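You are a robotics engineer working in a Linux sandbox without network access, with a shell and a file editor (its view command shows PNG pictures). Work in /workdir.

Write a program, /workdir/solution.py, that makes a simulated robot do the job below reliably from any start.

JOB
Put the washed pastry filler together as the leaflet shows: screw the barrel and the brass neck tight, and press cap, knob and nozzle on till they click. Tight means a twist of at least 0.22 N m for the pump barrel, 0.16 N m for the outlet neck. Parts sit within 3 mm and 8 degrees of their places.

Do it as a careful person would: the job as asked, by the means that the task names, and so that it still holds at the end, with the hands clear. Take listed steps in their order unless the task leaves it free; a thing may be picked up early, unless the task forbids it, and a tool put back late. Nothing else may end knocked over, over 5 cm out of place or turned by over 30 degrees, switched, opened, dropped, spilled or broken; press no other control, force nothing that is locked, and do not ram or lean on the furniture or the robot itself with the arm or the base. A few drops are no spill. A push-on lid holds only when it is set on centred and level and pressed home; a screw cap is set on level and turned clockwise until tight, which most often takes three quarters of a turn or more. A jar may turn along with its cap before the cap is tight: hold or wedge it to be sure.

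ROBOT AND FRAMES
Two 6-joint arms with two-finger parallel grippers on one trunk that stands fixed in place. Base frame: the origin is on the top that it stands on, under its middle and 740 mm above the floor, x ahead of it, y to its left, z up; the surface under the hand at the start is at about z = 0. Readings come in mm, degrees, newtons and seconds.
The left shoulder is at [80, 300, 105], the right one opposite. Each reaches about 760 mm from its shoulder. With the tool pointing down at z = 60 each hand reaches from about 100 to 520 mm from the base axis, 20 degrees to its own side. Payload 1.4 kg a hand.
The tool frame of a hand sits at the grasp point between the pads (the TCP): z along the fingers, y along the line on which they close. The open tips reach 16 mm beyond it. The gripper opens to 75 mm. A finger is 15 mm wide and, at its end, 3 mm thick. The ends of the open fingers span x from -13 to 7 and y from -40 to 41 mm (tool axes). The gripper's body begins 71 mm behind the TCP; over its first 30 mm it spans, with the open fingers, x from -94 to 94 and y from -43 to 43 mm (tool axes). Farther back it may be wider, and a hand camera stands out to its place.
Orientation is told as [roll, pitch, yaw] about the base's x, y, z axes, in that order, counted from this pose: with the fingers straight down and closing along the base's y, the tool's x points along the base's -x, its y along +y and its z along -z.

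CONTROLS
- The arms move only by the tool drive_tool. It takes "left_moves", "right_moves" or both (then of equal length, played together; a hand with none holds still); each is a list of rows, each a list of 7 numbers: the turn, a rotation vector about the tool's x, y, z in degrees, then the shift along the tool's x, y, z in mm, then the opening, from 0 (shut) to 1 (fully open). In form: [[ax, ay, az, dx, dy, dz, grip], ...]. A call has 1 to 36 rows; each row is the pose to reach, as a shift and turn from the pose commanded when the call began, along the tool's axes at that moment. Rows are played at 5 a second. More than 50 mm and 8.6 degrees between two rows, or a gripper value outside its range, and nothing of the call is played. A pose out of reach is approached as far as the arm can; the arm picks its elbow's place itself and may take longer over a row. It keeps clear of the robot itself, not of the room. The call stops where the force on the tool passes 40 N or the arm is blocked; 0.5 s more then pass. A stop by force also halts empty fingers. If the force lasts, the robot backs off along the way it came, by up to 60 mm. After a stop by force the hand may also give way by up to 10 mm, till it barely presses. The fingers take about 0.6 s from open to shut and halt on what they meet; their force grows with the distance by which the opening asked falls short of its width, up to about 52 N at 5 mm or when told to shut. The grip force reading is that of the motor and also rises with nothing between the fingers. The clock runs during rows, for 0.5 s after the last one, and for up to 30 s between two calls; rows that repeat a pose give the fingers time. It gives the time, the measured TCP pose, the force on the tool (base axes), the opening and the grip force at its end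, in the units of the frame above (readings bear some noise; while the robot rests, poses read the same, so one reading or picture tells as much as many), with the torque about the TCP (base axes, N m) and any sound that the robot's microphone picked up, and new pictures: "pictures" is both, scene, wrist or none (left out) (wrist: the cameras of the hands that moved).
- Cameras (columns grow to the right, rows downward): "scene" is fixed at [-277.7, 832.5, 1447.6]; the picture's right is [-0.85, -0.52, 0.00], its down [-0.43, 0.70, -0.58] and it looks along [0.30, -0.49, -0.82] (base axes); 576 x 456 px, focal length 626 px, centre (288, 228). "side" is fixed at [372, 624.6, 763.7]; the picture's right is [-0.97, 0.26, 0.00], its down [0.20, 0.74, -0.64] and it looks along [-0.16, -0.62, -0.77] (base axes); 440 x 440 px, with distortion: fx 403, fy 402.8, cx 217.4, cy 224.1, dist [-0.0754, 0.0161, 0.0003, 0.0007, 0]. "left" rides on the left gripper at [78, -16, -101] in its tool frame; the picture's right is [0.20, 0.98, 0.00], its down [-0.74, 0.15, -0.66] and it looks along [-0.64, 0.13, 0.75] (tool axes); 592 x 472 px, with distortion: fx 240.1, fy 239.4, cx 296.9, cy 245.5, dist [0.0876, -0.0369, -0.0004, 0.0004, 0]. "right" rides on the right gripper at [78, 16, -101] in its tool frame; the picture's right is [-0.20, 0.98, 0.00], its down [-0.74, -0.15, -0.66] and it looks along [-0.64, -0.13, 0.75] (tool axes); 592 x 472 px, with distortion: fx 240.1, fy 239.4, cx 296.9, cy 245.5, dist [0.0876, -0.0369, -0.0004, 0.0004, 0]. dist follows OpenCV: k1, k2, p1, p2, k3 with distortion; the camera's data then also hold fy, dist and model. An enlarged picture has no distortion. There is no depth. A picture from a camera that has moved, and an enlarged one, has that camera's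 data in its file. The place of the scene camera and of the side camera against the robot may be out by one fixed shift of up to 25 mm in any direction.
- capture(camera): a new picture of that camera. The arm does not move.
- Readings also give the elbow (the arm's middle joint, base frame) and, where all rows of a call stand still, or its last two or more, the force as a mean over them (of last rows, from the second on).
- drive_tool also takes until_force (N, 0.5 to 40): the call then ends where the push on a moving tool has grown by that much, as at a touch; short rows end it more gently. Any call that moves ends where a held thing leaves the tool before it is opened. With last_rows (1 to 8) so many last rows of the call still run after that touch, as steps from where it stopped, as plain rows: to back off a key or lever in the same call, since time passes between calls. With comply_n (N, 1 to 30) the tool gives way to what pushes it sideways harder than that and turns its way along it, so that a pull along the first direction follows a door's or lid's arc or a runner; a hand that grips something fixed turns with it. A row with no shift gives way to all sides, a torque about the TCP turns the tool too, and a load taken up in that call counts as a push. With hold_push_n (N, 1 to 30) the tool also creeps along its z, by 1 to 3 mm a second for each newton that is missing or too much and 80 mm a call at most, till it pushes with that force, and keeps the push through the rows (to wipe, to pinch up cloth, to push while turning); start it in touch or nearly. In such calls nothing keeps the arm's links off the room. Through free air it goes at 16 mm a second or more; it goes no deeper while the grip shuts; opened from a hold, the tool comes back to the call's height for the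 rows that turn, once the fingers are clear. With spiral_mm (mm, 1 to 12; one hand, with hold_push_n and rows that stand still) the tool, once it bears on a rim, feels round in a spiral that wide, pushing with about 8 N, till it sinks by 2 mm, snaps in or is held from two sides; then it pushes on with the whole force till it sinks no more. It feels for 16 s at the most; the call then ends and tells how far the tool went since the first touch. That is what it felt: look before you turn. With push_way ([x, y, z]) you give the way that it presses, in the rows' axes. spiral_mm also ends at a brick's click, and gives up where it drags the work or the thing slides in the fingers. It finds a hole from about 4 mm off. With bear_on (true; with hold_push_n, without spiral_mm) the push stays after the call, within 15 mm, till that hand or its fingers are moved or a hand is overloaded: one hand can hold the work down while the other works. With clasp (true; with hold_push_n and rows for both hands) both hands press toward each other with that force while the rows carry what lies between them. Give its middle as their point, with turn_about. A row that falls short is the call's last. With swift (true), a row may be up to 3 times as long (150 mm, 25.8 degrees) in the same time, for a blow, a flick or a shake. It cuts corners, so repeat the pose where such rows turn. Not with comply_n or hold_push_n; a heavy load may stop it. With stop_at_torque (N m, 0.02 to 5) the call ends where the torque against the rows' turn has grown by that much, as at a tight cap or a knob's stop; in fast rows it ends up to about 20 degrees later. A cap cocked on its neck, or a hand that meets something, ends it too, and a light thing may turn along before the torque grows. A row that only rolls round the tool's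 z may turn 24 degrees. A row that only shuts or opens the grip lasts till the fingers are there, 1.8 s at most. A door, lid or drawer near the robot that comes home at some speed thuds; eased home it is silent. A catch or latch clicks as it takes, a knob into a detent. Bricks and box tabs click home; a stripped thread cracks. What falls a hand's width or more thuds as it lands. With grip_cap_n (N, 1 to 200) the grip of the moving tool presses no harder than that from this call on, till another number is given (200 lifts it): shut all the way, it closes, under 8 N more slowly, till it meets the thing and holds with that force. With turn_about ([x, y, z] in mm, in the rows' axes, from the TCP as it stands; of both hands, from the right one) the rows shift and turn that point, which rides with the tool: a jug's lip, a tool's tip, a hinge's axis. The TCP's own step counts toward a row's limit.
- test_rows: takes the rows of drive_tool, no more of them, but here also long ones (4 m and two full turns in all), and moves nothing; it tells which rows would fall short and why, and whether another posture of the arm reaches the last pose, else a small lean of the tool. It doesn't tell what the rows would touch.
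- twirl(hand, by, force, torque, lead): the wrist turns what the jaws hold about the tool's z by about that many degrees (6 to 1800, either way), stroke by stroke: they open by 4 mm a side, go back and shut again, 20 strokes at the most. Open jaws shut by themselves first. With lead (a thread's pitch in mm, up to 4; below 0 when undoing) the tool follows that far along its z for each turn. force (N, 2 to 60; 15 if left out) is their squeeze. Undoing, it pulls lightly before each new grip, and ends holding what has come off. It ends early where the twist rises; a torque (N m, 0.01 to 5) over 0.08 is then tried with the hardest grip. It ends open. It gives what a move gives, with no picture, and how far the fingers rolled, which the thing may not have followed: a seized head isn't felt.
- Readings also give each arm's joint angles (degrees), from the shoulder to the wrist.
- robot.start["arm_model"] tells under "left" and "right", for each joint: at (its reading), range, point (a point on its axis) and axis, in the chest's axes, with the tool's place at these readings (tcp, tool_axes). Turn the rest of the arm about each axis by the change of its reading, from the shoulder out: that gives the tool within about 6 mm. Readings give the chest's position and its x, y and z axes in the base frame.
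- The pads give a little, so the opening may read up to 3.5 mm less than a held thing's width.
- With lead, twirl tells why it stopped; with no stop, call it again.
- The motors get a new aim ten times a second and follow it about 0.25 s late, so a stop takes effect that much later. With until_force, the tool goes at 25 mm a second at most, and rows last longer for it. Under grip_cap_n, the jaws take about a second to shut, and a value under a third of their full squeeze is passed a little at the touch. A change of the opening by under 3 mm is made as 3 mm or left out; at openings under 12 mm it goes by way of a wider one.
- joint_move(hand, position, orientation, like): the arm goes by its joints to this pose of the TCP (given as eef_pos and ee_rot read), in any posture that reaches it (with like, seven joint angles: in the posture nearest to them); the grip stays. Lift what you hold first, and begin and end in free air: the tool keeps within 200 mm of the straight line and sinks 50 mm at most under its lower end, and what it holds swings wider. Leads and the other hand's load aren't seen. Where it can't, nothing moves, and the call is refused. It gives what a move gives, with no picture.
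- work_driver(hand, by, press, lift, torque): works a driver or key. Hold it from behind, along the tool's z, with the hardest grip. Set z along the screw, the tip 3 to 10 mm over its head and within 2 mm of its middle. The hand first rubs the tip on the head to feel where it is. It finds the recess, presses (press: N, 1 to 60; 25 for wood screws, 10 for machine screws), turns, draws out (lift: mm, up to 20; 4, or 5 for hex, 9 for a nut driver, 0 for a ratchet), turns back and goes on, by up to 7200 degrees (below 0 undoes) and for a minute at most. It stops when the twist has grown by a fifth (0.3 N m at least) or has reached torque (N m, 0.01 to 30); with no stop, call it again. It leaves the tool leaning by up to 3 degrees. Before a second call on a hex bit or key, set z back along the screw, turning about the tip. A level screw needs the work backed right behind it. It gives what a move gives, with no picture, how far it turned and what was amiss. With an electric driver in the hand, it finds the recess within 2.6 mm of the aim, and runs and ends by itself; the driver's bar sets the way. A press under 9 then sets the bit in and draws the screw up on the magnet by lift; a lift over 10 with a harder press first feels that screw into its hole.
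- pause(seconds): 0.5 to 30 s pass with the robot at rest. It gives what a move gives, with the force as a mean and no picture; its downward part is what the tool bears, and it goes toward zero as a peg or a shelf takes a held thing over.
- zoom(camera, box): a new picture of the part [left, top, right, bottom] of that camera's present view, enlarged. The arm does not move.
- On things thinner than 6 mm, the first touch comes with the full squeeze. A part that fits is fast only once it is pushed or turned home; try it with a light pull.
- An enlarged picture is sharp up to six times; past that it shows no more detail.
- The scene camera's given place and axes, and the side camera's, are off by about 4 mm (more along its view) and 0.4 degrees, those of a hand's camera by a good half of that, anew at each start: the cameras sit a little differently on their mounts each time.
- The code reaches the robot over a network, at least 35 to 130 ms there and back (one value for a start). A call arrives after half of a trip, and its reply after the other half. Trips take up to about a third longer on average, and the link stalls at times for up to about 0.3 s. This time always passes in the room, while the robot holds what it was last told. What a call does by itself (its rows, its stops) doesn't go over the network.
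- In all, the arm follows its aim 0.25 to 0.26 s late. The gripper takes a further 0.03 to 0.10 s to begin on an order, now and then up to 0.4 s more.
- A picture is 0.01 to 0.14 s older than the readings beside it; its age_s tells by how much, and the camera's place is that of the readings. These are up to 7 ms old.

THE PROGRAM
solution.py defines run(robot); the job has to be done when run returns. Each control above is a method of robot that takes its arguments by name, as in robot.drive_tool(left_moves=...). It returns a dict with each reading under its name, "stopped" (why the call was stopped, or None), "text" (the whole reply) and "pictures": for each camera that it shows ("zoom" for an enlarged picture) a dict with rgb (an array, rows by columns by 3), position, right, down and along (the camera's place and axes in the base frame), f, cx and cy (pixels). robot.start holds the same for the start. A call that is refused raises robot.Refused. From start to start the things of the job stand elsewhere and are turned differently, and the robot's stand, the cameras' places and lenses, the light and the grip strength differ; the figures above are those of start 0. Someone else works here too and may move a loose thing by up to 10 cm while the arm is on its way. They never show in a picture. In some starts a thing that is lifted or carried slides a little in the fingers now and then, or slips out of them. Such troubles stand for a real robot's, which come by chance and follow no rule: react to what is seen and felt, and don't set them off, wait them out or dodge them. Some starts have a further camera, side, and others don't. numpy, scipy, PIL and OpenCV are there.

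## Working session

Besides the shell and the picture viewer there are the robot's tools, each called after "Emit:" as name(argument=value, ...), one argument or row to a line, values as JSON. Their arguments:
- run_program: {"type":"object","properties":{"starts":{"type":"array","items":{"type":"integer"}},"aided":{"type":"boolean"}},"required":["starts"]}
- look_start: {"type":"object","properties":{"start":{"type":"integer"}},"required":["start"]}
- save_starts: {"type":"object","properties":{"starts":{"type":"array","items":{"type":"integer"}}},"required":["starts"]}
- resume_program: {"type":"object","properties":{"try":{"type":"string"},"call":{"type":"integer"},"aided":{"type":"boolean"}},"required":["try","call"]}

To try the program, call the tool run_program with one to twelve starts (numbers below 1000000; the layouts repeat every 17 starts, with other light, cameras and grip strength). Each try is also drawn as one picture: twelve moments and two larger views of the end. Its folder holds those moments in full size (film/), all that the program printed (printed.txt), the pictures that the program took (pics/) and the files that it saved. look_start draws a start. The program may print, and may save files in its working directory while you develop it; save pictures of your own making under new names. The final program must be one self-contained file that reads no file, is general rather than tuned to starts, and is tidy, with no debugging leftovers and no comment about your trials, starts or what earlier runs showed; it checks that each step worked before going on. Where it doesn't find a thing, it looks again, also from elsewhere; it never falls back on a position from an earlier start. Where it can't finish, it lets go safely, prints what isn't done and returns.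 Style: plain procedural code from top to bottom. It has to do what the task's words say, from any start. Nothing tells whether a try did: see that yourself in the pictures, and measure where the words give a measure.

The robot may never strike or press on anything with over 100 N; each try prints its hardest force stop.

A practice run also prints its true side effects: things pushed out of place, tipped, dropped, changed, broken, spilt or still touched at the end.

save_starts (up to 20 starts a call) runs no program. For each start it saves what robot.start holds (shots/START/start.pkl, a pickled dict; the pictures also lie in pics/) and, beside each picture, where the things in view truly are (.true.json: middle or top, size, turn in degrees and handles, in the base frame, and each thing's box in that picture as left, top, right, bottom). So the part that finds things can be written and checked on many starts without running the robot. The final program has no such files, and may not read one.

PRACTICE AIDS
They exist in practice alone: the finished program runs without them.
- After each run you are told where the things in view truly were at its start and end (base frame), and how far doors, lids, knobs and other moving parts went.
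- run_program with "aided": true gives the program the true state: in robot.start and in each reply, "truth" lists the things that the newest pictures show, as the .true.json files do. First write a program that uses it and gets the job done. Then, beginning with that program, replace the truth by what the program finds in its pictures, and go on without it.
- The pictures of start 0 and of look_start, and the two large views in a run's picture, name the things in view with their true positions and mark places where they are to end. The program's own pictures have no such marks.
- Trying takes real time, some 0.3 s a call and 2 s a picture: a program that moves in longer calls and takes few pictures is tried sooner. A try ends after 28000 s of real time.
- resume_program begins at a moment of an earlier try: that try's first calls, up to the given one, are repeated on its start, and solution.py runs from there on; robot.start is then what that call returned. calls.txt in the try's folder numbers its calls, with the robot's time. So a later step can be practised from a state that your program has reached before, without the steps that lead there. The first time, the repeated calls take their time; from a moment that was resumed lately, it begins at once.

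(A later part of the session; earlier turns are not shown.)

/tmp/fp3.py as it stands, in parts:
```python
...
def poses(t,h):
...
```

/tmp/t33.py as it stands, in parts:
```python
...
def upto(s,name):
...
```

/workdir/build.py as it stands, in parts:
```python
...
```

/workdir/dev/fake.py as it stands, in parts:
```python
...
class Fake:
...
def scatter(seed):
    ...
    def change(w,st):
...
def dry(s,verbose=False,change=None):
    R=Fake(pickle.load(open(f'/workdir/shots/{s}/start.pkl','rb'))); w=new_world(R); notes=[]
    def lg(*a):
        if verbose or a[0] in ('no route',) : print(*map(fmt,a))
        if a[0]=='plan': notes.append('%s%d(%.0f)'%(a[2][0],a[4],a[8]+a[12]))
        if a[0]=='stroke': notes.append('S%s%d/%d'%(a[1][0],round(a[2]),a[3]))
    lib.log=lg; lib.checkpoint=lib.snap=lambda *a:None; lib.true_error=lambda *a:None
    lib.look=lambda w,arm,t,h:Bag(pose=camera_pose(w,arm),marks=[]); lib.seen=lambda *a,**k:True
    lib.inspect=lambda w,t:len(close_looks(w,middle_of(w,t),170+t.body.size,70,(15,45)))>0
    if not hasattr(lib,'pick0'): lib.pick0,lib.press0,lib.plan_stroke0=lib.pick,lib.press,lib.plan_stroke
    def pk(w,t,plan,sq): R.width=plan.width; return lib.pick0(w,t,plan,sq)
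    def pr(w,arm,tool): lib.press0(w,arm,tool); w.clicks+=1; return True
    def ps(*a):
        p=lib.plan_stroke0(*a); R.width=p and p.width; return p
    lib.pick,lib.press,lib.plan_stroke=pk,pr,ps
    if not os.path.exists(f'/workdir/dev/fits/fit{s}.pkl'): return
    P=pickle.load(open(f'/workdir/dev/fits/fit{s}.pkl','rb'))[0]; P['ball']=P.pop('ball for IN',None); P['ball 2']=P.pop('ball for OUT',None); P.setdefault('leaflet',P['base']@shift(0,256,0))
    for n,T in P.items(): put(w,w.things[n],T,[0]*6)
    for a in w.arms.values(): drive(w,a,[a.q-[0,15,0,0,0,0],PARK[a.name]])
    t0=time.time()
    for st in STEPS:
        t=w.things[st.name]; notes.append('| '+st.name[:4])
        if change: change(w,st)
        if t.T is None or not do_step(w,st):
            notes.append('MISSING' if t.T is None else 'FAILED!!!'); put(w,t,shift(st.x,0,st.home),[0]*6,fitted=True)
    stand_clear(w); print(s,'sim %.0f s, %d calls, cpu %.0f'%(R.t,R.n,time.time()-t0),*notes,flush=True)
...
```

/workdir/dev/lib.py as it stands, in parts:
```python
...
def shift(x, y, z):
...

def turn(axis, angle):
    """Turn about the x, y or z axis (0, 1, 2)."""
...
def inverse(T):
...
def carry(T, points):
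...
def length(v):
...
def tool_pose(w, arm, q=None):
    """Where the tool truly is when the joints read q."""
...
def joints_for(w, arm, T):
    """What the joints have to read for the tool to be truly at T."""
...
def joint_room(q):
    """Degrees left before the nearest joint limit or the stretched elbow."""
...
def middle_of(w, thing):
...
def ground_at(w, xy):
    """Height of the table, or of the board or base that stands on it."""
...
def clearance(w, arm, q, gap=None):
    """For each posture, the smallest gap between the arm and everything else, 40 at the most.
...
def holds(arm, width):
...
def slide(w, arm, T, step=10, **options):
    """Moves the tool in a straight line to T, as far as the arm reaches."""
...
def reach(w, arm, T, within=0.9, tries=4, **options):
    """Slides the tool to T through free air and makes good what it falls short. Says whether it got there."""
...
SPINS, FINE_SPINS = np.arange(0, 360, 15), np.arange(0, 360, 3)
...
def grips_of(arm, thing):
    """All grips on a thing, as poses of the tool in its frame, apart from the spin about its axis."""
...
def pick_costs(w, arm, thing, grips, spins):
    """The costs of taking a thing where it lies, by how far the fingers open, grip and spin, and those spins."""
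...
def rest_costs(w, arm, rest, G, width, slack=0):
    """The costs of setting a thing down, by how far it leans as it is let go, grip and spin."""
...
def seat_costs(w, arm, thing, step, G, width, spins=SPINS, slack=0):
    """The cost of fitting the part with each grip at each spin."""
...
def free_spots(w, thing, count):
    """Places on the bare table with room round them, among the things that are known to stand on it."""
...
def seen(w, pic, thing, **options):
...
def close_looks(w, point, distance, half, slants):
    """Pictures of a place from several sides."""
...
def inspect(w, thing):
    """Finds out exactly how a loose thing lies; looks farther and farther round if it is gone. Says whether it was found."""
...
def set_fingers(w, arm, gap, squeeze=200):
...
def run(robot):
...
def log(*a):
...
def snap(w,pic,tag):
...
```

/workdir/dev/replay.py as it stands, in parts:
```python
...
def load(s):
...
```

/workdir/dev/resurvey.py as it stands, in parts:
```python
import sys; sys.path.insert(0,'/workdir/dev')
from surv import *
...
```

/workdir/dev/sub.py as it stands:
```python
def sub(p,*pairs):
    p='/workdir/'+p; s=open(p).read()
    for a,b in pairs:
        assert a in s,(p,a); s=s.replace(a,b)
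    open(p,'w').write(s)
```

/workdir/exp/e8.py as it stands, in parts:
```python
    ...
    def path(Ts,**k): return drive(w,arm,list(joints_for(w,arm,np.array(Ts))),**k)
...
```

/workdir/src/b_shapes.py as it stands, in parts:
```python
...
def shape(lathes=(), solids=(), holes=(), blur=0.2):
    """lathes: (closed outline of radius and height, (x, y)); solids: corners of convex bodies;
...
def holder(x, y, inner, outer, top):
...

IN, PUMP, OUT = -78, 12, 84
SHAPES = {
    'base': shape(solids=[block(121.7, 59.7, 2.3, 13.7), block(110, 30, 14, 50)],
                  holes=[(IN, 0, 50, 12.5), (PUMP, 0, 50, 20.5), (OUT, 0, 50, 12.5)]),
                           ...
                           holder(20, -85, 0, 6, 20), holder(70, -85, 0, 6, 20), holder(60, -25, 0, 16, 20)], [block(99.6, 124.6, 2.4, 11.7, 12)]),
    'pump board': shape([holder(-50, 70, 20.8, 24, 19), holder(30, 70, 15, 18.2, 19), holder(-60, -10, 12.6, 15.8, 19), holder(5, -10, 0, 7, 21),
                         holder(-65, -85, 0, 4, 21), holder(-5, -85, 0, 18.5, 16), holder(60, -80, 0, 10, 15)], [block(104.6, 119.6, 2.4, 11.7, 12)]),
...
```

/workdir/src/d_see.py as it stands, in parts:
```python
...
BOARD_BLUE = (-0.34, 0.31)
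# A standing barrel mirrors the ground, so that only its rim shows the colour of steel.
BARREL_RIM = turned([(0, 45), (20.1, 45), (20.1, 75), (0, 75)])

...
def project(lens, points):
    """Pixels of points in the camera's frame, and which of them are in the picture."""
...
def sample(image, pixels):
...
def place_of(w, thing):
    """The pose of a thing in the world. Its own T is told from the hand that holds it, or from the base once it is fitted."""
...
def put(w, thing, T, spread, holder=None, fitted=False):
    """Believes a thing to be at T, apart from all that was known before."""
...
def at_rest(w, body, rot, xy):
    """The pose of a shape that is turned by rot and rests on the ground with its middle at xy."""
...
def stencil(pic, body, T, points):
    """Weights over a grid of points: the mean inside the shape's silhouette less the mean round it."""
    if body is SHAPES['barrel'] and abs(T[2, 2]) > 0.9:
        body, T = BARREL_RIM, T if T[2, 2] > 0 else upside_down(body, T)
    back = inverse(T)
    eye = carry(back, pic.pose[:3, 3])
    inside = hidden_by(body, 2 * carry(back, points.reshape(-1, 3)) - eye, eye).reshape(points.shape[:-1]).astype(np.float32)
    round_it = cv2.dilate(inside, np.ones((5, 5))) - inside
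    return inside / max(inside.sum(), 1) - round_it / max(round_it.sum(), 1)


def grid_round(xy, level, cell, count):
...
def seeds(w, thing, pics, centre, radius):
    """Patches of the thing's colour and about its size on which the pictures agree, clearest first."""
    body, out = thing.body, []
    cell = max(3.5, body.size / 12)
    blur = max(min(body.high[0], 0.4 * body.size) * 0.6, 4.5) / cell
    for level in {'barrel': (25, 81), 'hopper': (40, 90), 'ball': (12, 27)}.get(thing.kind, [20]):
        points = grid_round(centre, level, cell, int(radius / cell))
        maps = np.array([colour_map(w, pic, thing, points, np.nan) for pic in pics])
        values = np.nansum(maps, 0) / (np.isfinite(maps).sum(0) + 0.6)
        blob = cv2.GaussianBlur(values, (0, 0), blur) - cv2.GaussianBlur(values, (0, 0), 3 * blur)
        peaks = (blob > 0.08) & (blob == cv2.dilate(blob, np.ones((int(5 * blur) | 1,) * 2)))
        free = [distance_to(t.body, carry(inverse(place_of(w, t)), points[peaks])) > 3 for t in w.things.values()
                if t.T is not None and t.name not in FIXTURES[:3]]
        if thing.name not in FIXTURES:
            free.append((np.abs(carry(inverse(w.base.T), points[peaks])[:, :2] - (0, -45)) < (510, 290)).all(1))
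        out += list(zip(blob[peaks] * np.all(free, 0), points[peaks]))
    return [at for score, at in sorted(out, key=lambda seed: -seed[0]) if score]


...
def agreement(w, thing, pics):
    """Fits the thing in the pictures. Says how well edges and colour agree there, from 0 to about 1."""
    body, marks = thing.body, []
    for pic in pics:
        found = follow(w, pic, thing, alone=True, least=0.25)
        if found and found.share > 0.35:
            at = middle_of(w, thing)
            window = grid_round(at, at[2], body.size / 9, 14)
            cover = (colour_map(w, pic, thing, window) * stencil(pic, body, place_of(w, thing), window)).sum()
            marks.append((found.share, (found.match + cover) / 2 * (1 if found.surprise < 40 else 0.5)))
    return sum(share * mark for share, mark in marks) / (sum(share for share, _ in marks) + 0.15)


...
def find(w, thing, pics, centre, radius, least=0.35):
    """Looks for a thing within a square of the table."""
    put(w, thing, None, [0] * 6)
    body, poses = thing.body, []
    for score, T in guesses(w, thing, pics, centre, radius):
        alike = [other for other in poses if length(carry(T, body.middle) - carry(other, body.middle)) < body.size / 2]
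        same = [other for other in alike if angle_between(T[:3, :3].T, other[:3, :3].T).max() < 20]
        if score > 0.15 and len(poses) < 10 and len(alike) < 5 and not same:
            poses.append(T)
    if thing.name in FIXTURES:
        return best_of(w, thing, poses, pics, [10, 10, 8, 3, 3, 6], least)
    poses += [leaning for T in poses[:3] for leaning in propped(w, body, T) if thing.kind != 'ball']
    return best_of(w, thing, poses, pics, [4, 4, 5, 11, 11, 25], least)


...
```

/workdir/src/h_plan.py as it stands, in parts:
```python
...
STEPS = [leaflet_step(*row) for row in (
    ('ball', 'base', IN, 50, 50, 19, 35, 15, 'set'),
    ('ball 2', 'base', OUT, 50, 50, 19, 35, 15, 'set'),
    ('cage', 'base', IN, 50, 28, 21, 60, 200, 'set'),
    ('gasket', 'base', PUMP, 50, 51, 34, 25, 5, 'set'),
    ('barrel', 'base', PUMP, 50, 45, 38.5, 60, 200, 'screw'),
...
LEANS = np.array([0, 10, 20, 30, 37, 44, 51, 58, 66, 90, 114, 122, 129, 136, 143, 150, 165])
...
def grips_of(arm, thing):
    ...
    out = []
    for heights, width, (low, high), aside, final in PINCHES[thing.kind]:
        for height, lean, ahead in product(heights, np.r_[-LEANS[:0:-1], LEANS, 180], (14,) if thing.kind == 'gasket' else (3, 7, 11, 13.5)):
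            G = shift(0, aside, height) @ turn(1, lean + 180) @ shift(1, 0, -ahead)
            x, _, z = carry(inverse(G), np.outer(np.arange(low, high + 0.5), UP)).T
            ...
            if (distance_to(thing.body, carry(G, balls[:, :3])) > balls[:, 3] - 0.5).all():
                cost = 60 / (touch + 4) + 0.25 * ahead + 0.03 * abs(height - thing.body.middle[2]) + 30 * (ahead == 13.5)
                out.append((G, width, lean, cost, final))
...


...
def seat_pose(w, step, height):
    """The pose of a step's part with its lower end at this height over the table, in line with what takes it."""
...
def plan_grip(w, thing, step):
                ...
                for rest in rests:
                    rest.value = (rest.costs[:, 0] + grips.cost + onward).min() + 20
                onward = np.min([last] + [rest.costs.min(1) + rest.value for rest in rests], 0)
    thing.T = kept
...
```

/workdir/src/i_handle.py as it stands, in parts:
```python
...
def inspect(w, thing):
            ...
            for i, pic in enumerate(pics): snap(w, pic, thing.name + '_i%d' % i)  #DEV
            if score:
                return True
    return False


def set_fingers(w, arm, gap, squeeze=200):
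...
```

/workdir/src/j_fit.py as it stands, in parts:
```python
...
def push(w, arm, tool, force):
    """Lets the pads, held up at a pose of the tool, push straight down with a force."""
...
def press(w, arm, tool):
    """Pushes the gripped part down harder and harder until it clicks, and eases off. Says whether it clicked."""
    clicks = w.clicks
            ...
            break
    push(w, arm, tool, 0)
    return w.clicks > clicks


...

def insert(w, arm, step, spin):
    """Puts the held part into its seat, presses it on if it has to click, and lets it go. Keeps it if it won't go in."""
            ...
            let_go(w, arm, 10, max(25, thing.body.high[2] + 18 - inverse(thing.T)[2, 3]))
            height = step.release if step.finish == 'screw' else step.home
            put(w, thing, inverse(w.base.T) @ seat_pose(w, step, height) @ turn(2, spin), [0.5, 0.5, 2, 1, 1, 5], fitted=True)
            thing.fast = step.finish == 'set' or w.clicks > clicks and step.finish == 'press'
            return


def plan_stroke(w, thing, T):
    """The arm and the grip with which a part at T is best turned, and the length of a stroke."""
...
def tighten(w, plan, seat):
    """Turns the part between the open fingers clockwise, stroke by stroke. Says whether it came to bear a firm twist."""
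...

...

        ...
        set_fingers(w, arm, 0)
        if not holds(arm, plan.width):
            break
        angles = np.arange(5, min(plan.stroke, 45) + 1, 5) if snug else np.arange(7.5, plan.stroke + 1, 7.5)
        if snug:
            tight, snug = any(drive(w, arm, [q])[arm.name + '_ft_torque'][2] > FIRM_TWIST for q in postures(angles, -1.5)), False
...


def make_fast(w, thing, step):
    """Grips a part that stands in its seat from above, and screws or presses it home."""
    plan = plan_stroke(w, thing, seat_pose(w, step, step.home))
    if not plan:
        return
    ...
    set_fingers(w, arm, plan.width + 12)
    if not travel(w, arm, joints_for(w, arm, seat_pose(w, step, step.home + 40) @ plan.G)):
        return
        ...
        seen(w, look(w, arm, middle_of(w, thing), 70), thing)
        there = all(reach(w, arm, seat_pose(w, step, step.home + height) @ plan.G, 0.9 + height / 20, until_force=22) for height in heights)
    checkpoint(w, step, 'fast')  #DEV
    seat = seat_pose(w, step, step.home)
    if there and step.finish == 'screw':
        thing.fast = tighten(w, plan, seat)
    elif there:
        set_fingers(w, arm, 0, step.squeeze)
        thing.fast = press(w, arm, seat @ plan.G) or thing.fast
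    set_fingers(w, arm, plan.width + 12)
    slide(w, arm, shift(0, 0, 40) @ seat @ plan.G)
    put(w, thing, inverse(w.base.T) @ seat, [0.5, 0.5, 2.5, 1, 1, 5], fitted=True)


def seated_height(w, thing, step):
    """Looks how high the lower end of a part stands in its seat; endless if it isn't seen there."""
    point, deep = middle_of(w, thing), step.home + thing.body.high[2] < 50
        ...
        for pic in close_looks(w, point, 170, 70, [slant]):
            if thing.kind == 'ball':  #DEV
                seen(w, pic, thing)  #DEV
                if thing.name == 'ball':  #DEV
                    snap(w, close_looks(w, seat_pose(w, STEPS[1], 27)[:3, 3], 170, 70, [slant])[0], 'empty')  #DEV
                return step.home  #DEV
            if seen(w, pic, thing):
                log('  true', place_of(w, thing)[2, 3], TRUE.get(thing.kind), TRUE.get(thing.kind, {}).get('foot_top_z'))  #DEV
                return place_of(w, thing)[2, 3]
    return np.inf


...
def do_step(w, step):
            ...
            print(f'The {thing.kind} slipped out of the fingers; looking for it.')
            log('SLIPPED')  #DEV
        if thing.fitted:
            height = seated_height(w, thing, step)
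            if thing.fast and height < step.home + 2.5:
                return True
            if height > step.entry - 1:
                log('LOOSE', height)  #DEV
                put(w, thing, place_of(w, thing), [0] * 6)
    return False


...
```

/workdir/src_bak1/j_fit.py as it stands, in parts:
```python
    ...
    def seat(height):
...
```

```bash
cd /workdir; export OMP_NUM_THREADS=1 OPENBLAS_NUM_THREADS=1; cat > /tmp/e.py <<'E'
import sys; sys.path.insert(0,'/workdir/dev')
from sub import sub
sub('src/d_see.py',
("BARREL_RIM if","BARREL_TOP if") if 0 else ("body, T = BARREL_RIM,","body, T = BARREL_TOP,"),
("so that only its rim shows the colour of steel.\nBARREL_RIM","so that only its upper part shows the colour of steel.\nBARREL_TOP"),
("    body, marks = thing.body, []\n","    body, marks, trust = thing.body, [], 0.75 if thing.colour == 'steel' else 0.5\n"),
("(found.match + cover) / 2 * (1","(trust * found.match + (1 - trust) * cover) * (1"),
("""    poses += [leaning for""","""    if thing.kind == 'barrel' and radius > 100 and w.things['pump board'].T is not None:
        poses.append(w.things['pump board'].T @ shift(*BARREL_HOLDER, 12.5))
    poses += [leaning for"""),
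("""points[peaks])) > 3 for t in w.things.values()
                if t.T""","""points[peaks])) > (30 if t.name == 'stand' else 3)
                for t in w.things.values() if t.T"""))
sub('src/b_shapes.py',("shape([holder(-50, 70, 20.8, 24, 19)","shape([holder(*BARREL_HOLDER, 20.8, 24, 19)"),("IN, PUMP, OUT = -78, 12, 84\n","IN, PUMP, OUT = -78, 12, 84\nBARREL_HOLDER = (-50, 70)\n"))
sub('src/h_plan.py',("34, 25, 5, 'set')","34, 25, 5, 'sweep')"))
sub('src/j_fit.py',
("""            height = step.release if step.finish == 'screw' else step.home
            put(w, thing, inverse(w.base.T) @ seat_pose(w, step, height) @ turn(2, spin), [0.5, 0.5, 2, 1, 1, 5], fitted=True)
            thing.fast = step.finish == 'set' or w.clicks > clicks and step.finish == 'press'
""","""            take_as_seated(w, thing, step, spin)
            thing.fast = step.finish == 'press' and w.clicks > clicks
"""),
("def insert(w, arm, step, spin):",'''def take_as_seated(w, thing, step, spin=0):
    """Believes a part to be in its seat."""
    height = step.release if step.finish == 'screw' and not thing.fast else step.home
    spread = [1.5, 1.5, 3, 10, 10, 5] if step.finish == 'sweep' else [0.5, 0.5, 2.5, 1, 1, 5]
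    put(w, thing, inverse(w.base.T) @ seat_pose(w, step, height) @ turn(2, spin), spread, fitted=True)


def insert(w, arm, step, spin):'''),
('''def make_fast(w, thing, step):
    """Grips a part that stands in its seat from above, and screws or presses it home."""
    plan = plan_stroke(w, thing, seat_pose(w, step, step.home))
''','''def sweep_rim(w, plan, seat):
    """Closes the fingertips just over the rim from several sides, which tips in a ring that has caught on it."""
    for angle in np.linspace(0, min(plan.stroke, 135), 4):
        reach(w, plan.arm, seat @ turn(2, -angle) @ plan.G, 1.2, 2, until_force=22)
        set_fingers(w, plan.arm, plan.width - 7, 8)
        set_fingers(w, plan.arm, plan.width + 12)


def make_fast(w, thing, step):
    """Comes from above to a part that is in its seat, and screws, presses or sweeps it home."""
    level = step.entry if step.finish == 'sweep' else step.home
    plan = plan_stroke(w, thing, seat_pose(w, step, level))
'''),
("seat_pose(w, step, step.home + 40)","seat_pose(w, step, level + 40)"),
("seat_pose(w, step, step.home + height)","seat_pose(w, step, level + height)"),
("""    seat = seat_pose(w, step, step.home)
    if there and step.finish == 'screw':
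        thing.fast = tighten(w, plan, seat)
    elif there:
        set_fingers(w, arm, 0, step.squeeze)
        thing.fast = press(w, arm, seat @ plan.G) or thing.fast
    set_fingers(w, arm, plan.width + 12)
    slide(w, arm, shift(0, 0, 40) @ seat @ plan.G)
    put(w, thing, inverse(w.base.T) @ seat, [0.5, 0.5, 2.5, 1, 1, 5], fitted=True)
""","""    seat, thing.fast = seat_pose(w, step, level), there
    if there and step.finish == 'screw':
        thing.fast = tighten(w, plan, seat)
    elif there and step.finish == 'sweep':
        sweep_rim(w, plan, seat)
    elif there:
        set_fingers(w, arm, 0, step.squeeze)
        press(w, arm, seat @ plan.G)
        set_fingers(w, arm, plan.width + 12)
    slide(w, arm, shift(0, 0, 40) @ tool_pose(w, arm))
    take_as_seated(w, thing, step)
"""),
("""        if not holds(arm, plan.width):
            break
        angles""","""        if not holds(arm, plan.width):
            set_fingers(w, arm, plan.width + 12)
            break
        angles"""),
(''' and eases off. Says whether it clicked."""''',''' and eases off."""'''),
("    push(w, arm, tool, 0)\n    return w.clicks > clicks\n","    push(w, arm, tool, 0)\n"),
('''def seated_height(w, thing, step):
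    """Looks how high the lower end of a part stands in its seat; endless if it isn't seen there."""''',
'''def ball_shows(w, pic, step):
    """Whether a ball covers the dark bore in the middle of a valve seat."""
    points = grid_round((step.x, 0), 22, 1, 8).reshape(-1, 3)
    radius = length(points[:, :2] - (step.x, 0))
    light = sample(pic.lab, project(pic.lens, carry(inverse(pic.pose) @ w.base.T, points))[0])[:, 0]
    log('  ball', light[radius < 3].mean() / np.median(light[(radius > 5.5) & (radius < 8)]), len(pic.marks))  #DEV
    return light[radius < 3].mean() > 0.9 * np.median(light[(radius > 5.5) & (radius < 8)])


def off_seat(w, thing, step):
    """How far the lower end of a part is from the axis of its seat."""
    return length((place_of(w, thing) - seat_pose(w, step, 0))[:2, 3])


def seated_height(w, thing, step):
    """Looks how high the lower end of a part stands in its seat. If it isn't in there, it counts as loose and endlessly high."""'''),
("""            if thing.kind == 'ball':  #DEV
                seen(w, pic, thing)  #DEV
                if thing.name == 'ball':  #DEV
                    snap(w, close_looks(w, seat_pose(w, STEPS[1], 27)[:3, 3], 170, 70, [slant])[0], 'empty')  #DEV
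                return step.home  #DEV
            if seen(w, pic, thing):
                log('  true', place_of(w, thing)[2, 3], TRUE.get(thing.kind), TRUE.get(thing.kind, {}).get('foot_top_z'))  #DEV
                return place_of(w, thing)[2, 3]
    return np.inf
""","""            if thing.kind == 'ball' and ball_shows(w, pic, step):
                return step.home
            if thing.kind != 'ball' and seen(w, pic, thing) and place_of(w, thing)[2, 3] < step.entry - 1:
                log('  true', place_of(w, thing)[2, 3], TRUE.get(thing.kind), TRUE.get(thing.kind, {}).get('foot_top_z'))  #DEV
                return place_of(w, thing)[2, 3]
    log('LOOSE')  #DEV
    put(w, thing, at_rest(w, thing.body, np.eye(4), point) if thing.kind == 'ball' else place_of(w, thing), [0] * 6)
    if thing.kind != 'ball' and inspect(w, thing) and off_seat(w, thing, step) < 6 and thing.T[2, 3] < step.entry - 1:
        height = thing.T[2, 3]
        take_as_seated(w, thing, step)
        return height
    thing.fast = False
    return np.inf
"""),
("""            log('SLIPPED')  #DEV
        if thing.fitted:
            height = seated_height(w, thing, step)
            if thing.fast and height < step.home + 2.5:
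                return True
            if height > step.entry - 1:
                log('LOOSE', height)  #DEV
                put(w, thing, place_of(w, thing), [0] * 6)
""","""            log('SLIPPED')  #DEV
            if off_seat(w, thing, step) < 20:
                take_as_seated(w, thing, step)
        if thing.fitted and (thing.fast or step.finish != 'sweep'):
            if seated_height(w, thing, step) < step.home + 2.5 and (thing.fast or step.finish == 'set'):
                return True
"""))
sub('dev/fake.py',("w.clicks+=1; return True","w.clicks+=1"),("lib.seen=lambda *a,**k:True","lib.seen=lib.ball_shows=lambda *a,**k:True"))
E
python3 /tmp/e.py; python3 build.py; (python3 dev/resurvey.py 023_start5 023_start0 023_start2;  python3 dev/fake.py 2 10 105) | cut -c1-400 & (python3 dev/resurvey.py 023_start6 023_start1 023_start4; python3 dev/fake.py 11 102 111) | cut -c1-400; wait
```

```text
1828 lines
023_start6 18s coll 0.75 gask 0.69 knob 0.64 !![-0.1  0.3 -1.2] tilt 1/180 cage 0.65 neck 0.39 cove 0.62 hopp 0.69 cap 0.50 barr 0.51 nozz 0.81 pist 0.60 ball 0.59 ball 0.46
023_start1 20s coll 0.52 !![0.4 0.8 0.7] tilt 155/0 gask 0.70 knob 0.69 !![ 0.9  0.7 -0. ] tilt 180/0 cage 0.67 neck 0.63 cove 0.84 hopp 0.54 cap 0.63 barr 0.57 nozz 0.79 pist 0.69 ball 0.60 ball 0.35 !![ 0.6 -1.8 -9.4] tilt 1/0
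023_start4 24s coll 0.68 gask 0.82 knob 0.57 cage 0.77 neck 0.63 cove 0.85 hopp 0.72 cap 0.67 barr 0.59 nozz 0.79 pist 0.57 ball 0.70 ball 0.52
11 sim 1070 s, 556 calls, cpu 123 | ball l0(25) | ball l0(31) | cage l-114(93) r-90(92) l90(91) r-114(92) l66(93) l90(92) l-90(93) r-122(94) l58(94) r-129(94) FAILED!!! | gask l0(23) Sl0/150 | barr r-114(47) l44(19) Sl10/135 | neck r-90(55) r-58(22) Sr20/150 | pist r-30(14) | cap r20(23) | knob r-20(16) | nozz r-114(60) l58(33) | coll r10(22) | hopp l-30(13) | cove l-10(15)
2 sim 1129 s, 593 calls, cpu 110 | ball l0(29) | ball r0(30) | cage l90(91) r-90(92) r-114(92) r-122(93) l66(93) r-129(95) l58(94) r-136(96) l51(95) l90(96) FAILED!!! | gask r0(30) Sr0/150 | barr r-66(56) r-10(11) Sr0/150 | neck r-58(26) Sr0/105 | pist r-30(14) | cap r-150(75) l66(52) l44(23) | knob r44(22) | nozz r-10(15) | coll r-150(111) l90(52) r44(20) | hopp l-30(13) | cove l-20(16)
11 sim 787 s, 406 calls, cpu 17 | ball l0(28) | ball l0(34) | cage l0(15) | gask l20(39) Sl0/150 | barr r-20(11) Sl10/135 | neck r58(42) Sr20/150 | pist r51(27) | cap r-20(24) | knob r58(25) | nozz r-20(16) | coll r-150(103) l90(48) r44(18) | hopp l-30(13) | cove l-10(15)
023_start5 21s coll 0.49 gask 0.68 knob 0.70 cage 0.61 neck 0.60 cove 0.80 hopp 0.69 cap 0.66 barr 0.47 nozz 0.83 pist 0.49 ball 0.69 ball 0.35
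023_start0 21s coll 0.57 gask 0.77 knob 0.63 !![ 1.   0.6 -0.5] tilt 3/124 cage 0.64 neck 0.64 cove 0.82 hopp 0.69 cap 0.72 barr 0.49 nozz 0.78 pist 0.59 ball 0.64 ball 0.58
023_start2 23s coll 0.58 gask 0.66 knob 0.66 cage 0.71 neck 0.59 cove 0.79 hopp 0.78 cap 0.50 barr 0.50 nozz 0.81 pist 0.51 ball 0.54 ball 0.44
2 sim 879 s, 477 calls, cpu 70 | ball l0(26) | ball r10(36) | cage l-90(91) r51(84) | gask l10(30) Sr0/150 | barr r-114(48) r-58(18) Sr0/150 | neck r-90(52) r-58(21) Sr0/105 | pist r90(69) r-30(15) | cap r-10(21) | knob r-20(15) | nozz r-114(80) l-114(59) r58(28) | coll r0(21) | hopp l-30(13) | cove l-20(16)
10 sim 1001 s, 518 calls, cpu 103 | ball l0(24) | ball l0(26) | cage l-90(82) l-114(83) l-122(84) r90(85) r66(86) l114(86) l122(86) l-129(86) l-90(87) l-136(88) FAILED!!! | gask l0(22) Sl0/150 | barr r-30(17) Sl0/150 | neck r44(21) Sl0/150 | pist l-30(18) | cap l-10(25) | knob l-20(15) | nozz r90(63) r58(29) | coll r20(29) | hopp l-30(13) | cove l-10(15)
5 sim 923 s, 511 calls, cpu 89 | ball l0(28) | ball l0(28) | cage l90(93) l-90(96) l114(95) l122(96) l129(97) l-66(97) l-114(97) l-122(98) l-129(99) l-90(99) FAILED!!! | gask l0(25) Sl0/150 | barr r51(33) Sl0/150 | neck l-10(14) Sl0/150 | pist r58(49) l-30(14) | cap l20(33) | knob r-58(46) | nozz l-10(18) | coll l0(22) | hopp l-30(13) | cove l-10(15)
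```

```bash
cd /workdir; export OMP_NUM_THREADS=1 OPENBLAS_NUM_THREADS=1; cat > /tmp/t42.py <<'E'
import sys; sys.path.insert(0,'/tmp')
from t33 import *
lib.log=lambda *a:print(*map(fmt,a))
for L in (2,11,10):
  w,t,st=upto(L,'cage'); t.T=None; print(L,free_spots(w,t,5))
  for a in w.arms.values():
    g=grips_of(a,t); last=seat_costs(w,a,t,st,g.G,g.width).min(1)
    best=np.full(len(g.G),np.inf)
    for spot in free_spots(w,t,5):
        for yaw in range(0,360,45):
            rest=Bag(T=at_rest(w,t.body,turn(2,yaw)@turn(1,98),spot),spins=np.array([0,180])); best=np.minimum(best,rest_costs(w,a,rest,g.G,g.width).min(2)[0])
    print(a.name,'seat',sorted({(int(l),round(x)) for l,wd,x in zip(g.lean,g.width,last) if wd<10 and np.isfinite(x) and abs(l)>30}.__iter__())[::3])
    print(a.name,'lying',[(int(l),G[:3,3].round().tolist(),round(x),np.round(y)) for l,wd,x,G,y in zip(g.lean,g.width,best,g.G,last) if wd<10 and np.isfinite(x) and abs(l)<70])
E
python3 /tmp/t42.py | sed 's/np.float64//g' | cut -c1-900
```

```text
2 [array([190, -80,  10]), array([130,  80,  10]), array([ 550, -360,   10]), array([190, 340,  10]), array([550, 200,  10])]
left seat [(-58, 9), (-58, 18), (-51, 11), (-44, 7), (-44, 13), (-37, 8), (37, 9), (37, 12), (44, 12), (51, 13), (58, 15)]
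left lying [(-66, [-10.0, 0.0, 42.0], 7, (inf)), (-66, [-13.0, 0.0, 43.0], 5, (inf)), (51, [10.0, 0.0, 47.0], 7, (12.0)), (58, [11.0, 0.0, 46.0], 6, (15.0)), (66, [10.0, 0.0, 43.0], 13, (inf)), (66, [12.0, 0.0, 44.0], 5, (inf)), (-66, [-10.0, 0.0, 36.0], 7, (inf)), (-66, [-13.0, 0.0, 37.0], 5, (inf)), (51, [8.0, 0.0, 40.0], 12, (inf)), (51, [10.0, 0.0, 41.0], 6, (15.0)), (58, [9.0, 0.0, 39.0], 11, (inf)), (58, [11.0, 0.0, 40.0], 5, (inf)), (66, [10.0, 0.0, 37.0], 8, (inf)), (66, [12.0, 0.0, 38.0], 4, (inf))]
right seat [(-58, 9), (-58, 18), (-51, 11), (-44, 7), (-44, 13), (-37, 8), (37, 9), (37, 12), (44, 12), (51, 13), (58, 15)]
right lying [(-66, [-10.0, 0.0, 42.0], 8, (inf)), (-66, [-13.0, 0.0, 43.0], 6, (inf)), (51, [10.0, 0.0, 47.0], 7, (12.0)), (58, [11.0, 0.0, 46.0], 6, (15.0)), (66, [10.0, 0.0, 43.0], 13, (inf)), (66, [12.0, 0.0, 44.0], 5, (inf)), (-66, [-10.0, 0.0, 36.0], 7, (inf)), (-66, [-13.0, 0.0, 37.0], 5, (inf)), (51, [8.0, 0.0, 40.0], 12, (inf)), (51, [10.0, 0.0, 41.0], 5, (15.0)), (58, [9.0, 0.0, 39.0], 10, (inf)), (58, [11.0, 0.0, 40.0], 5, (inf)), (66, [10.0, 0.0, 37.0], 8, (inf)), (66, [12.0, 0.0, 38.0], 4, (inf))]
11 [array([190,  20,  10]), array([130, 100,  10]), array([130, -80,  10]), array([530, 300,  10]), array([ 550, -260,   10])]
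left seat [(-58, 10), (-58, 18), (-51, 12), (-44, 9), (-44, 14), (-37, 12), (37, 11), (51, 12), (51, 21)]
left lying [(-66, [-10.0, 0.0, 42.0], 8, (inf)), (-66, [-13.0, 0.0, 43.0], 6, (inf)), (51, [10.0, 0.0, 47.0], 7, (12.0)), (58, [11.0, 0.0, 46.0], 6, (16.0)), (66, [10.0, 0.0, 43.0], 13, (inf)), (66, [12.0, 0.0, 44.0], 5, (inf)), (-66, [-10.0, 0.0, 36.0], 6, (inf)), (-66, [-13.0, 0.0, 37.0], 5, (inf)), (51, [8.0, 0.0, 40.0], 12, (inf)), (51, [10.0, 0.0, 41.0], 5, (15.0)), (58, [9.0, 0.0, 39.0], 10, (inf)), (58, [11.0, 0.0, 40.0], 5, (inf)), (66, [10.0, 0.0, 37.0], 8, (inf)), (66, [12.0, 0.0, 38.0], 4, (inf))]
right seat [(-58, 13), (-51, 12), (-51, 16), (-44, 12), (-44, 18), (-37, 12), (37, 13), (37, 16), (51, 15), (51, 22)]
right lying [(-66, [-10.0, 0.0, 42.0], 8, (inf)), (-66, [-13.0, 0.0, 43.0], 6, (inf)), (51, [10.0, 0.0, 47.0], 7, (15.0)), (58, [11.0, 0.0, 46.0], 6, (18.0)), (66, [10.0, 0.0, 43.0], 13, (inf)), (66, [12.0, 0.0, 44.0], 5, (inf)), (-66, [-10.0, 0.0, 36.0], 9, (inf)), (-66, [-13.0, 0.0, 37.0], 7, (inf)), (51, [8.0, 0.0, 40.0], 12, (inf)), (51, [10.0, 0.0, 41.0], 5, (19.0)), (58, [9.0, 0.0, 39.0], 10, (inf)), (58, [11.0, 0.0, 40.0], 5, (inf)), (66, [10.0, 0.0, 37.0], 8, (inf)), (66, [12.0, 0.0, 38.0], 4, (inf))]
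10 [array([190, 120,  10]), array([150,   0,  10]), array([ 190, -340,   10]), array([ 550, -160,   10]), array([190, 200,  10])]
left seat [(-58, 10), (-58, 19), (-51, 12), (-44, 9), (-44, 15), (-37, 9), (37, 9), (44, 11), (51, 14), (58, 19)]
left lying [(-66, [-10.0, 0.0, 42.0], 7, (inf)), (-66, [-13.0, 0.0, 43.0], 5, (inf)), (51, [10.0, 0.0, 47.0], 8, (13.0)), (58, [11.0, 0.0, 46.0], 6, (19.0)), (66, [10.0, 0.0, 43.0], 13, (inf)), (66, [12.0, 0.0, 44.0], 5, (inf)), (-66, [-10.0, 0.0, 36.0], 6, (inf)), (-66, [-13.0, 0.0, 37.0], 5, (inf)), (51, [8.0, 0.0, 40.0], 13, (inf)), (51, [10.0, 0.0, 41.0], 6, (15.0)), (58, [9.0, 0.0, 39.0], 11, (inf)), (58, [11.0, 0.0, 40.0], 5, (inf)), (66, [10.0, 0.0, 37.0], 8, (inf)), (66, [12.0, 0.0, 38.0], 4, (inf))]
right seat [(-58, 18), (-58, 26), (-51, 19), (-44, 16), (-44, 22), (-37, 17), (-37, 24), (37, 26), (44, 21), (44, 24), (51, 29), (58, 29)]
right lying [(-66, [-10.0, 0.0, 42.0], 7, (inf)), (-66, [-13.0, 0.0, 43.0], 5, (inf)), (51, [10.0, 0.0, 47.0], 7, (23.0)), (58, [11.0, 0.0, 46.0], 6, (26.0)), (66, [10.0, 0.0, 43.0], 13, (inf)), (66, [12.0, 0.0, 44.0], 5, (inf)), (-66, [-10.0, 0.0, 36.0], 7, (inf)), (-66, [-13.0, 0.0, 37.0], 5, (inf)), (51, [8.0, 0.0, 40.0], 12, (29.0)), (51, [10.0, 0.0, 41.0], 6, (25.0)), (58, [9.0, 0.0, 39.0], 11, (inf)), (58, [11.0, 0.0, 40.0], 5, (inf)), (66, [10.0, 0.0, 37.0], 8, (inf)), (66, [12.0, 0.0, 38.0], 4, (inf))]
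```

```bash
cd /workdir; export OMP_NUM_THREADS=1 OPENBLAS_NUM_THREADS=1; cat > /tmp/e.py <<'E'
import sys; sys.path.insert(0,'/workdir/dev')
from sub import sub
sub('src/h_plan.py',
("""        for height, lean, ahead in product(heights, np.r_[-LEANS[:0:-1], LEANS, 180], (14,) if thing.kind == 'gasket' else (3, 7, 11, 13.5)):
""","""        blade = thing.kind == 'cage' and final
        aheads = {14: 0} if thing.kind == 'gasket' else {3: 0, 7: 0, 11: 0, 13.5: 0, 15.5: 0} if blade else {3: 0, 7: 0, 11: 0, 13.5: 30}
        for height, lean, ahead in product(heights, np.r_[-LEANS[:0:-1], LEANS, 180], aheads):
"""),
("+ 30 * (ahead == 13.5)","+ aheads[ahead]"))
sub('src/i_handle.py',
("""            if score:
                return True
""","""            if score:
                lowest = min(carry(thing.T, thing.body.skin), key=lambda point: point[2])
                thing.T = shift(0, 0, np.clip(ground_at(w, lowest) - lowest[2], 0, 4) * (thing.kind != 'ball')) @ thing.T
                return True
"""))
sub('dev/fake.py',("lib.inspect=lambda w,t:len(close_looks(w,middle_of(w,t),170+t.body.size,70,(15,45)))>0","def insp(w,t):\n        lo=min(carry(t.T,t.body.skin),key=lambda p:p[2]); t.T=shift(0,0,np.clip(ground_at(w,lo)-lo[2],0,4))@t.T\n        return len(close_looks(w,middle_of(w,t),170+t.body.size,70,(15,45)))>0\n    lib.inspect=insp"))
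E
python3 /tmp/e.py; python3 build.py; (python3 dev/fake.py 2 10 105 9 12) | cut -c1-400 & (python3 dev/fake.py 11 102 110 13 7 6) | cut -c1-400; wait
```

```text
1832 lines
2 sim 842 s, 459 calls, cpu 52 | ball l0(26) | ball r10(36) | cage l-90(60) r51(27) | gask l10(30) Sr0/150 | barr r-114(48) r-58(17) Sr0/150 | neck r-90(52) r-58(21) Sr0/105 | pist r90(69) r-30(15) | cap r-10(21) | knob r-20(15) | nozz r-114(78) r58(33) | coll r0(21) | hopp l-30(13) | cove l-20(16)
10 sim 800 s, 405 calls, cpu 29 | ball l0(24) | ball l0(26) | cage l90(61) l51(41) | gask l0(22) Sl0/150 | barr r-30(17) Sl0/150 | neck r44(21) Sl0/150 | pist l-30(18) | cap l-10(25) | knob l-20(15) | nozz r66(62) r58(26) | coll r20(29) | hopp l-30(13) | cove l-10(15)
5 sim 943 s, 512 calls, cpu 144 | ball l0(28) | ball l0(28) | cage l90(62) l-66(64) l66(65) l-90(65) l58(66) l51(68) l90(68) l-66(69) l66(70) l-90(70) FAILED!!! | gask l0(25) Sl0/150 | barr r51(33) Sl0/150 | neck l-10(14) Sl0/150 | pist r58(49) l-30(14) | cap l20(33) | knob r-58(46) | nozz l-10(18) | coll l0(22) | hopp l-30(13) | cove l-10(15)
9 sim 730 s, 399 calls, cpu 39 | ball l0(25) | ball l10(37) | cage l-10(14) | gask l0(26) Sr0/150 | barr r-58(29) Sr0/150 | neck r51(22) Sr20/150 | pist r-66(63) r-30(14) | cap r-10(22) | knob r-20(15) | nozz r-90(66) r58(27) | coll r-30(21) | hopp l-30(13) | cove l-20(16)
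no route [-110.5 -30.8 142.4 46.4 -64.5 -67.6] [-57.7 -32.3 119.1 78.1 0.6 -106.4]
no route [-110.5 -30.8 142.4 46.4 -64.5 -67.6] [-47.4 -48.5 130.1 74.3 7.1 -103.9]
no route [-110.5 -30.8 142.4 46.4 -64.5 -67.6] [-41.4 -53.4 133.2 73.9 13.0 -103.8]
12 sim 741 s, 400 calls, cpu 36 | ball l0(24) | ball l0(25) | cage l0(14) | gask l0(22) Sl0/150 | barr l44(25) Sl0/150 | neck l44(26) Sl0/150 | pist l90(85) l-66(49) l-30(14) | cap l-10(20) | knob l-20(15) | nozz r-58(28) | coll l0(24) | hopp l-30(13) | cove l-10(15)
11 sim 1041 s, 552 calls, cpu 146 | ball l0(25) | ball l0(31) | cage l-114(63) r90(63) l90(59) r-114(59) l66(59) r-90(59) r-122(60) l58(60) r-129(61) l51(61) FAILED!!! | gask l0(23) Sl0/150 | barr r-114(47) l44(18) Sl10/135 | neck r-90(55) r-58(22) Sr20/150 | pist r-30(14) | cap r20(23) | knob r-20(16) | nozz r-114(60) l58(27) | coll r10(22) | hopp l-30(13) | cove l-10(15)
2 sim 1129 s, 592 calls, cpu 174 | ball l0(29) | ball r0(30) | cage l90(60) r-114(60) r-90(60) l66(60) r-122(60) r-129(61) l58(61) l51(62) r-136(63) r-143(64) FAILED!!! | gask r0(30) Sr0/150 | barr r-66(56) r-10(11) Sr0/150 | neck r-58(26) Sr0/105 | pist r-30(14) | cap r-150(75) l66(52) l44(23) | knob r44(22) | nozz r-10(15) | coll r-150(111) l90(52) r44(20) | hopp l-30(13) | cove l-20(16)
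no route [-74.1 52.6 50.5 81.5 -38.6 80.4] [-34.9 -20.1 130.7 16.2 -0.4 -0.4]
no route [-74.1 52.6 50.5 81.5 -38.6 80.4] [-39.0 -19.4 130.1 16.9 -10.6 -8.7]
no route [-74.1 52.6 50.5 81.5 -38.6 80.4] [-42.9 -17.6 128.3 19.2 -20.3 -17.5]
no route [-74.1 52.6 50.5 81.5 -38.6 80.4] [-46.2 -14.7 125.4 23.2 -29.2 -26.9]
no route [-74.1 52.6 50.5 81.5 -38.6 80.4] [-80.7 -14.2 130.6 10.6 -4.3 -3.6]
no route [-74.1 52.6 50.5 81.5 -38.6 80.4] [-72.4 -27.9 139.0 15.6 2.1 1.7]
no route [-74.1 52.6 50.5 81.5 -38.6 80.4] [-63.0 -53.2 146.9 34.5 -13.8 -11.5]
no route [-74.1 52.6 50.5 81.5 -38.6 80.4] [-78.8 -44.7 139.9 69.7 -49.7 -72.5]
10 sim 1031 s, 534 calls, cpu 162 | ball l0(28) | ball l-10(36) | cage l90(62) r-114(60) r-122(61) r-129(61) l66(61) r-90(62) r-136(63) l58(63) l51(64) r-114(65) FAILED!!! | gask l10(31) Sl0/150 | barr l-51(47) l-44(15) Sl0/150 | neck r0(16) Sl0/150 | pist r-37(20) | cap l-10(22) | knob r51(27) | nozz r-129(62) l58(25) | coll r20(33) | hopp l-30(13) | cove l-10(15)
13 sim 765 s, 402 calls, cpu 29 | ball r0(25) | ball r0(26) | cage l-20(16) | gask r0(23) Sr0/150 | barr r51(28) Sr0/150 | neck r90(75) r-58(20) Sr10/150 | pist r-44(26) | cap r-20(29) | knob r-20(16) | nozz r-129(87) r58(38) | coll r-10(25) | hopp l-30(13) | cove r-20(16)
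7 sim 758 s, 383 calls, cpu 39 | ball l0(25) | ball l0(27) | cage l0(14) | gask l0(23) Sl0/150 | barr r-114(47) l44(17) Sl0/150 | neck r44(24) Sl10/150 | pist r-37(17) | cap r-20(29) | knob l-20(17) | nozz l58(57) | coll r10(22) | hopp l-30(13) | cove l-10(15)
6 sim 750 s, 395 calls, cpu 19 | ball l0(26) | ball r10(36) | cage l-10(14) | gask l10(30) Sr0/150 | barr r-10(11) Sr0/150 | neck r37(22) Sr0/105 | pist r-30(14) | cap r-10(21) | knob r-150(69) l58(29) | nozz r51(26) | coll r10(17) | hopp l-30(13) | cove l-20(16)
```

```bash
cd /workdir; export OMP_NUM_THREADS=1 OPENBLAS_NUM_THREADS=1; cat > /tmp/t43.py <<'E'
import sys; sys.path.insert(0,'/tmp')
from t33 import *
import fake
pg=lib.plan_grip; cnt=[0]
def pg2(w,t,st):
    if t.kind=='cage':
        print(t.T.round(2)[:3]); a=w.arms['left']; g=grips_of(a,t); c,sp=pick_costs(w,a,t,g,SPINS); c=c.min((0,2))
        print([(int(l),G[:3,3].round().tolist(),round(x)) for l,wd,x,G in zip(g.lean,g.width,c,g.G) if wd<10 and np.isfinite(x) and abs(l)<70])
        cnt[0]+=1
        if cnt[0]>2: sys.exit()
    return pg(w,t,st)
lib.plan_grip=pg2
fake.dry(11)
E
python3 /tmp/t43.py
```

```text
[[ -0.91  -0.34   0.25 283.31]
 [  0.13   0.32   0.94 421.45]
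 [ -0.4    0.88  -0.25  15.7 ]]
[]
[[  0.91   0.41   0.   129.82]
 [  0.06  -0.13  -0.99 122.6 ]
 [ -0.41   0.9   -0.14  14.05]]
[]
[[ -0.6   -0.38  -0.7  205.83]
 [ -0.69  -0.2    0.7    4.14]
 [ -0.41   0.9   -0.14  14.04]]
[]
```

```bash
cd /workdir; export OMP_NUM_THREADS=1 OPENBLAS_NUM_THREADS=1; cat > /tmp/e.py <<'E'
import sys; sys.path.insert(0,'/workdir/dev')
from sub import sub
sub('dev/fake.py',("        if change: change(w,st)\n","        if change: change(w,st)\n        if t.kind=='cage' and t.T[2,2]<.5: t.T=t.T@turn(2,np.degrees(np.arctan2(t.T[2,1],t.T[2,0]))+np.random.default_rng(s).normal()*5)\n"))
sub('src/h_plan.py',("onward).min() + 20\n","onward).min() + 20 + 5 * len(thing.tried)\n"))
E
python3 /tmp/e.py; python3 build.py; (python3 dev/fake.py 2 10 105 ) | cut -c1-300 & (python3 dev/fake.py 11 102 110 ) | cut -c1-300; wait
```

```text
1832 lines
2 sim 842 s, 459 calls, cpu 70 | ball l0(26) | ball r10(36) | cage l-90(60) r51(28) | gask l10(30) Sr0/150 | barr r-114(48) r-58(17) Sr0/150 | neck r-90(52) r-58(21) Sr0/105 | pist r90(69) r-30(15) | cap r-10(21) | knob r-20(15) | nozz r-114(78) r58(33) | coll r0(21) | hopp l-30(13) | cove l-20(16)
10 sim 797 s, 406 calls, cpu 39 | ball l0(24) | ball l0(26) | cage l-66(61) l-20(15) | gask l0(22) Sl0/150 | barr r-30(17) Sl0/150 | neck r44(21) Sl0/150 | pist l-30(18) | cap l-10(25) | knob l-20(15) | nozz r66(62) r58(26) | coll r20(29) | hopp l-30(13) | cove l-10(15)
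5 sim 736 s, 390 calls, cpu 24 | ball l0(28) | ball l0(28) | cage l51(31) | gask l0(25) Sl0/150 | barr r51(33) Sl0/150 | neck l-10(14) Sl0/150 | pist r58(49) l-30(14) | cap l20(33) | knob r-58(46) | nozz l-10(18) | coll l0(22) | hopp l-30(13) | cove l-10(15)
11 sim 832 s, 436 calls, cpu 57 | ball l0(25) | ball l0(31) | cage l-114(63) r51(30) | gask l0(23) Sl0/150 | barr r-114(47) l44(18) Sl10/135 | neck r-90(55) r-58(22) Sr20/150 | pist r-30(14) | cap r20(23) | knob r-20(16) | nozz r-114(60) l58(27) | coll r10(22) | hopp l-30(13) | cove l-10(15)
2 sim 946 s, 481 calls, cpu 62 | ball l0(29) | ball r0(30) | cage l90(60) l51(28) | gask r0(30) Sr0/150 | barr r-66(56) r-10(11) Sr0/150 | neck r-58(26) Sr0/105 | pist r-30(14) | cap r-150(75) l66(57) l44(23) | knob r44(22) | nozz r-10(15) | coll r-150(111) l90(57) r44(20) | hopp l-30(13) | cove l-2
no route [-74.1 52.6 50.5 81.5 -38.6 80.4] [-34.9 -20.1 130.7 16.2 -0.4 -0.4]
no route [-74.1 52.6 50.5 81.5 -38.6 80.4] [-39.0 -19.4 130.1 16.9 -10.6 -8.7]
no route [-74.1 52.6 50.5 81.5 -38.6 80.4] [-42.9 -17.6 128.3 19.2 -20.3 -17.5]
no route [-74.1 52.6 50.5 81.5 -38.6 80.4] [-46.2 -14.7 125.4 23.2 -29.2 -26.9]
no route [-74.1 52.6 50.5 81.5 -38.6 80.4] [-80.7 -14.2 130.6 10.6 -4.3 -3.6]
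no route [-74.1 52.6 50.5 81.5 -38.6 80.4] [-72.4 -27.9 139.0 15.6 2.1 1.7]
no route [-74.1 52.6 50.5 81.5 -38.6 80.4] [-63.0 -53.2 146.9 34.5 -13.8 -11.5]
no route [-74.1 52.6 50.5 81.5 -38.6 80.4] [-78.8 -44.7 139.9 69.7 -49.7 -72.5]
10 sim 810 s, 415 calls, cpu 50 | ball l0(28) | ball l-10(36) | cage l90(62) l51(32) | gask l10(31) Sl0/150 | barr l-51(47) l-44(15) Sl0/150 | neck r0(16) Sl0/150 | pist r-37(20) | cap l-10(22) | knob r51(27) | nozz r-129(62) l58(25) | coll r20(33) | hopp l-30(13) | cove l-10(15)
```

```bash
cd /workdir; export OMP_NUM_THREADS=1 OPENBLAS_NUM_THREADS=1; cat > /tmp/t44.py <<'E'
import sys; sys.path.insert(0,'/tmp')
from t33 import *
import fake
r0=lib.route
def r2(w,arm,goal,margin=20):
    way=r0(w,arm,goal,margin)
    if way is None:
        T=tool_pose(w,arm); print(arm.name,arm.load and arm.load.name,arm.gap,T[:3,3],T[:3,2],clearance(w,arm,np.array([arm.q,goal])),clearance(w,arm,np.array([arm.q,goal]),np.array([arm.gap]*2)))
        for up in (5,10,20,40,80): q=joints_for(w,arm,shift(0,0,up)@T); print(up,joint_room(q),clearance(w,arm,q[None]),clearance(w,arm,q[None],np.array([arm.gap])))
        for d in ([10,0,0,0,0,0],[0,-5,0,0,0,0],[0,-15,0,0,0,0],[10,-15,0,0,0,0],[20,-10,0,0,0,0]): print(d,clearance(w,arm,(arm.q+d)[None]))
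        sys.exit()
    return way
lib.route=r2
fake.dry(10,False,scatter(110))
E
python3 /tmp/t44.py
```

```text
left barrel 40 [ 317.58 -100.9    86.72] [ 0.58  0.25 -0.78] [ 6.63 12.  ] [ 6.63 40.  ]
5 5.36795422311296 [6.63] [6.63]
10 4.207734903433646 [6.63] [6.63]
20 1.7826215913222967 [6.63] [6.63]
40 -3.6400121333424806 [6.7] [6.7]
80 -99.0 [nan] [nan]
[10, 0, 0, 0, 0, 0] [-18.]
[0, -5, 0, 0, 0, 0] [6.7]
[0, -15, 0, 0, 0, 0] [40.]
[10, -15, 0, 0, 0, 0] [40.]
[20, -10, 0, 0, 0, 0] [40.]
```

```bash
cd /workdir; export OMP_NUM_THREADS=1 OPENBLAS_NUM_THREADS=1; cat > /tmp/rss.py <<'E'
import sys,subprocess,resource
subprocess.run(sys.argv[1:]); print('maxrss MB',resource.getrusage(resource.RUSAGE_CHILDREN).ru_maxrss//1024)
E
python3 /tmp/rss.py python3 dev/fake.py 110 | cut -c1-200 & python3 /tmp/rss.py python3 dev/resurvey.py 023_start0 | tail -1; wait; pgrep -fa "seq 1" | head -3; tail -1 /tmp/mem.txt
```

```text
maxrss MB 269
10 sim 786 s, 400 calls, cpu 44 | ball l0(28) | ball l-10(36) | cage l90(62) l51(32) | gask l10(31) Sl0/150 | barr l-51(47) Sl0/150 | neck r0(16) Sl0/150 | pist r-37(20) | cap l-10(22) | knob r51(27) 
maxrss MB 143
15:01:32 Mem: 3984 440 3323 13 448 3543 1.20 1.34 1.18 2/132 6993
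```

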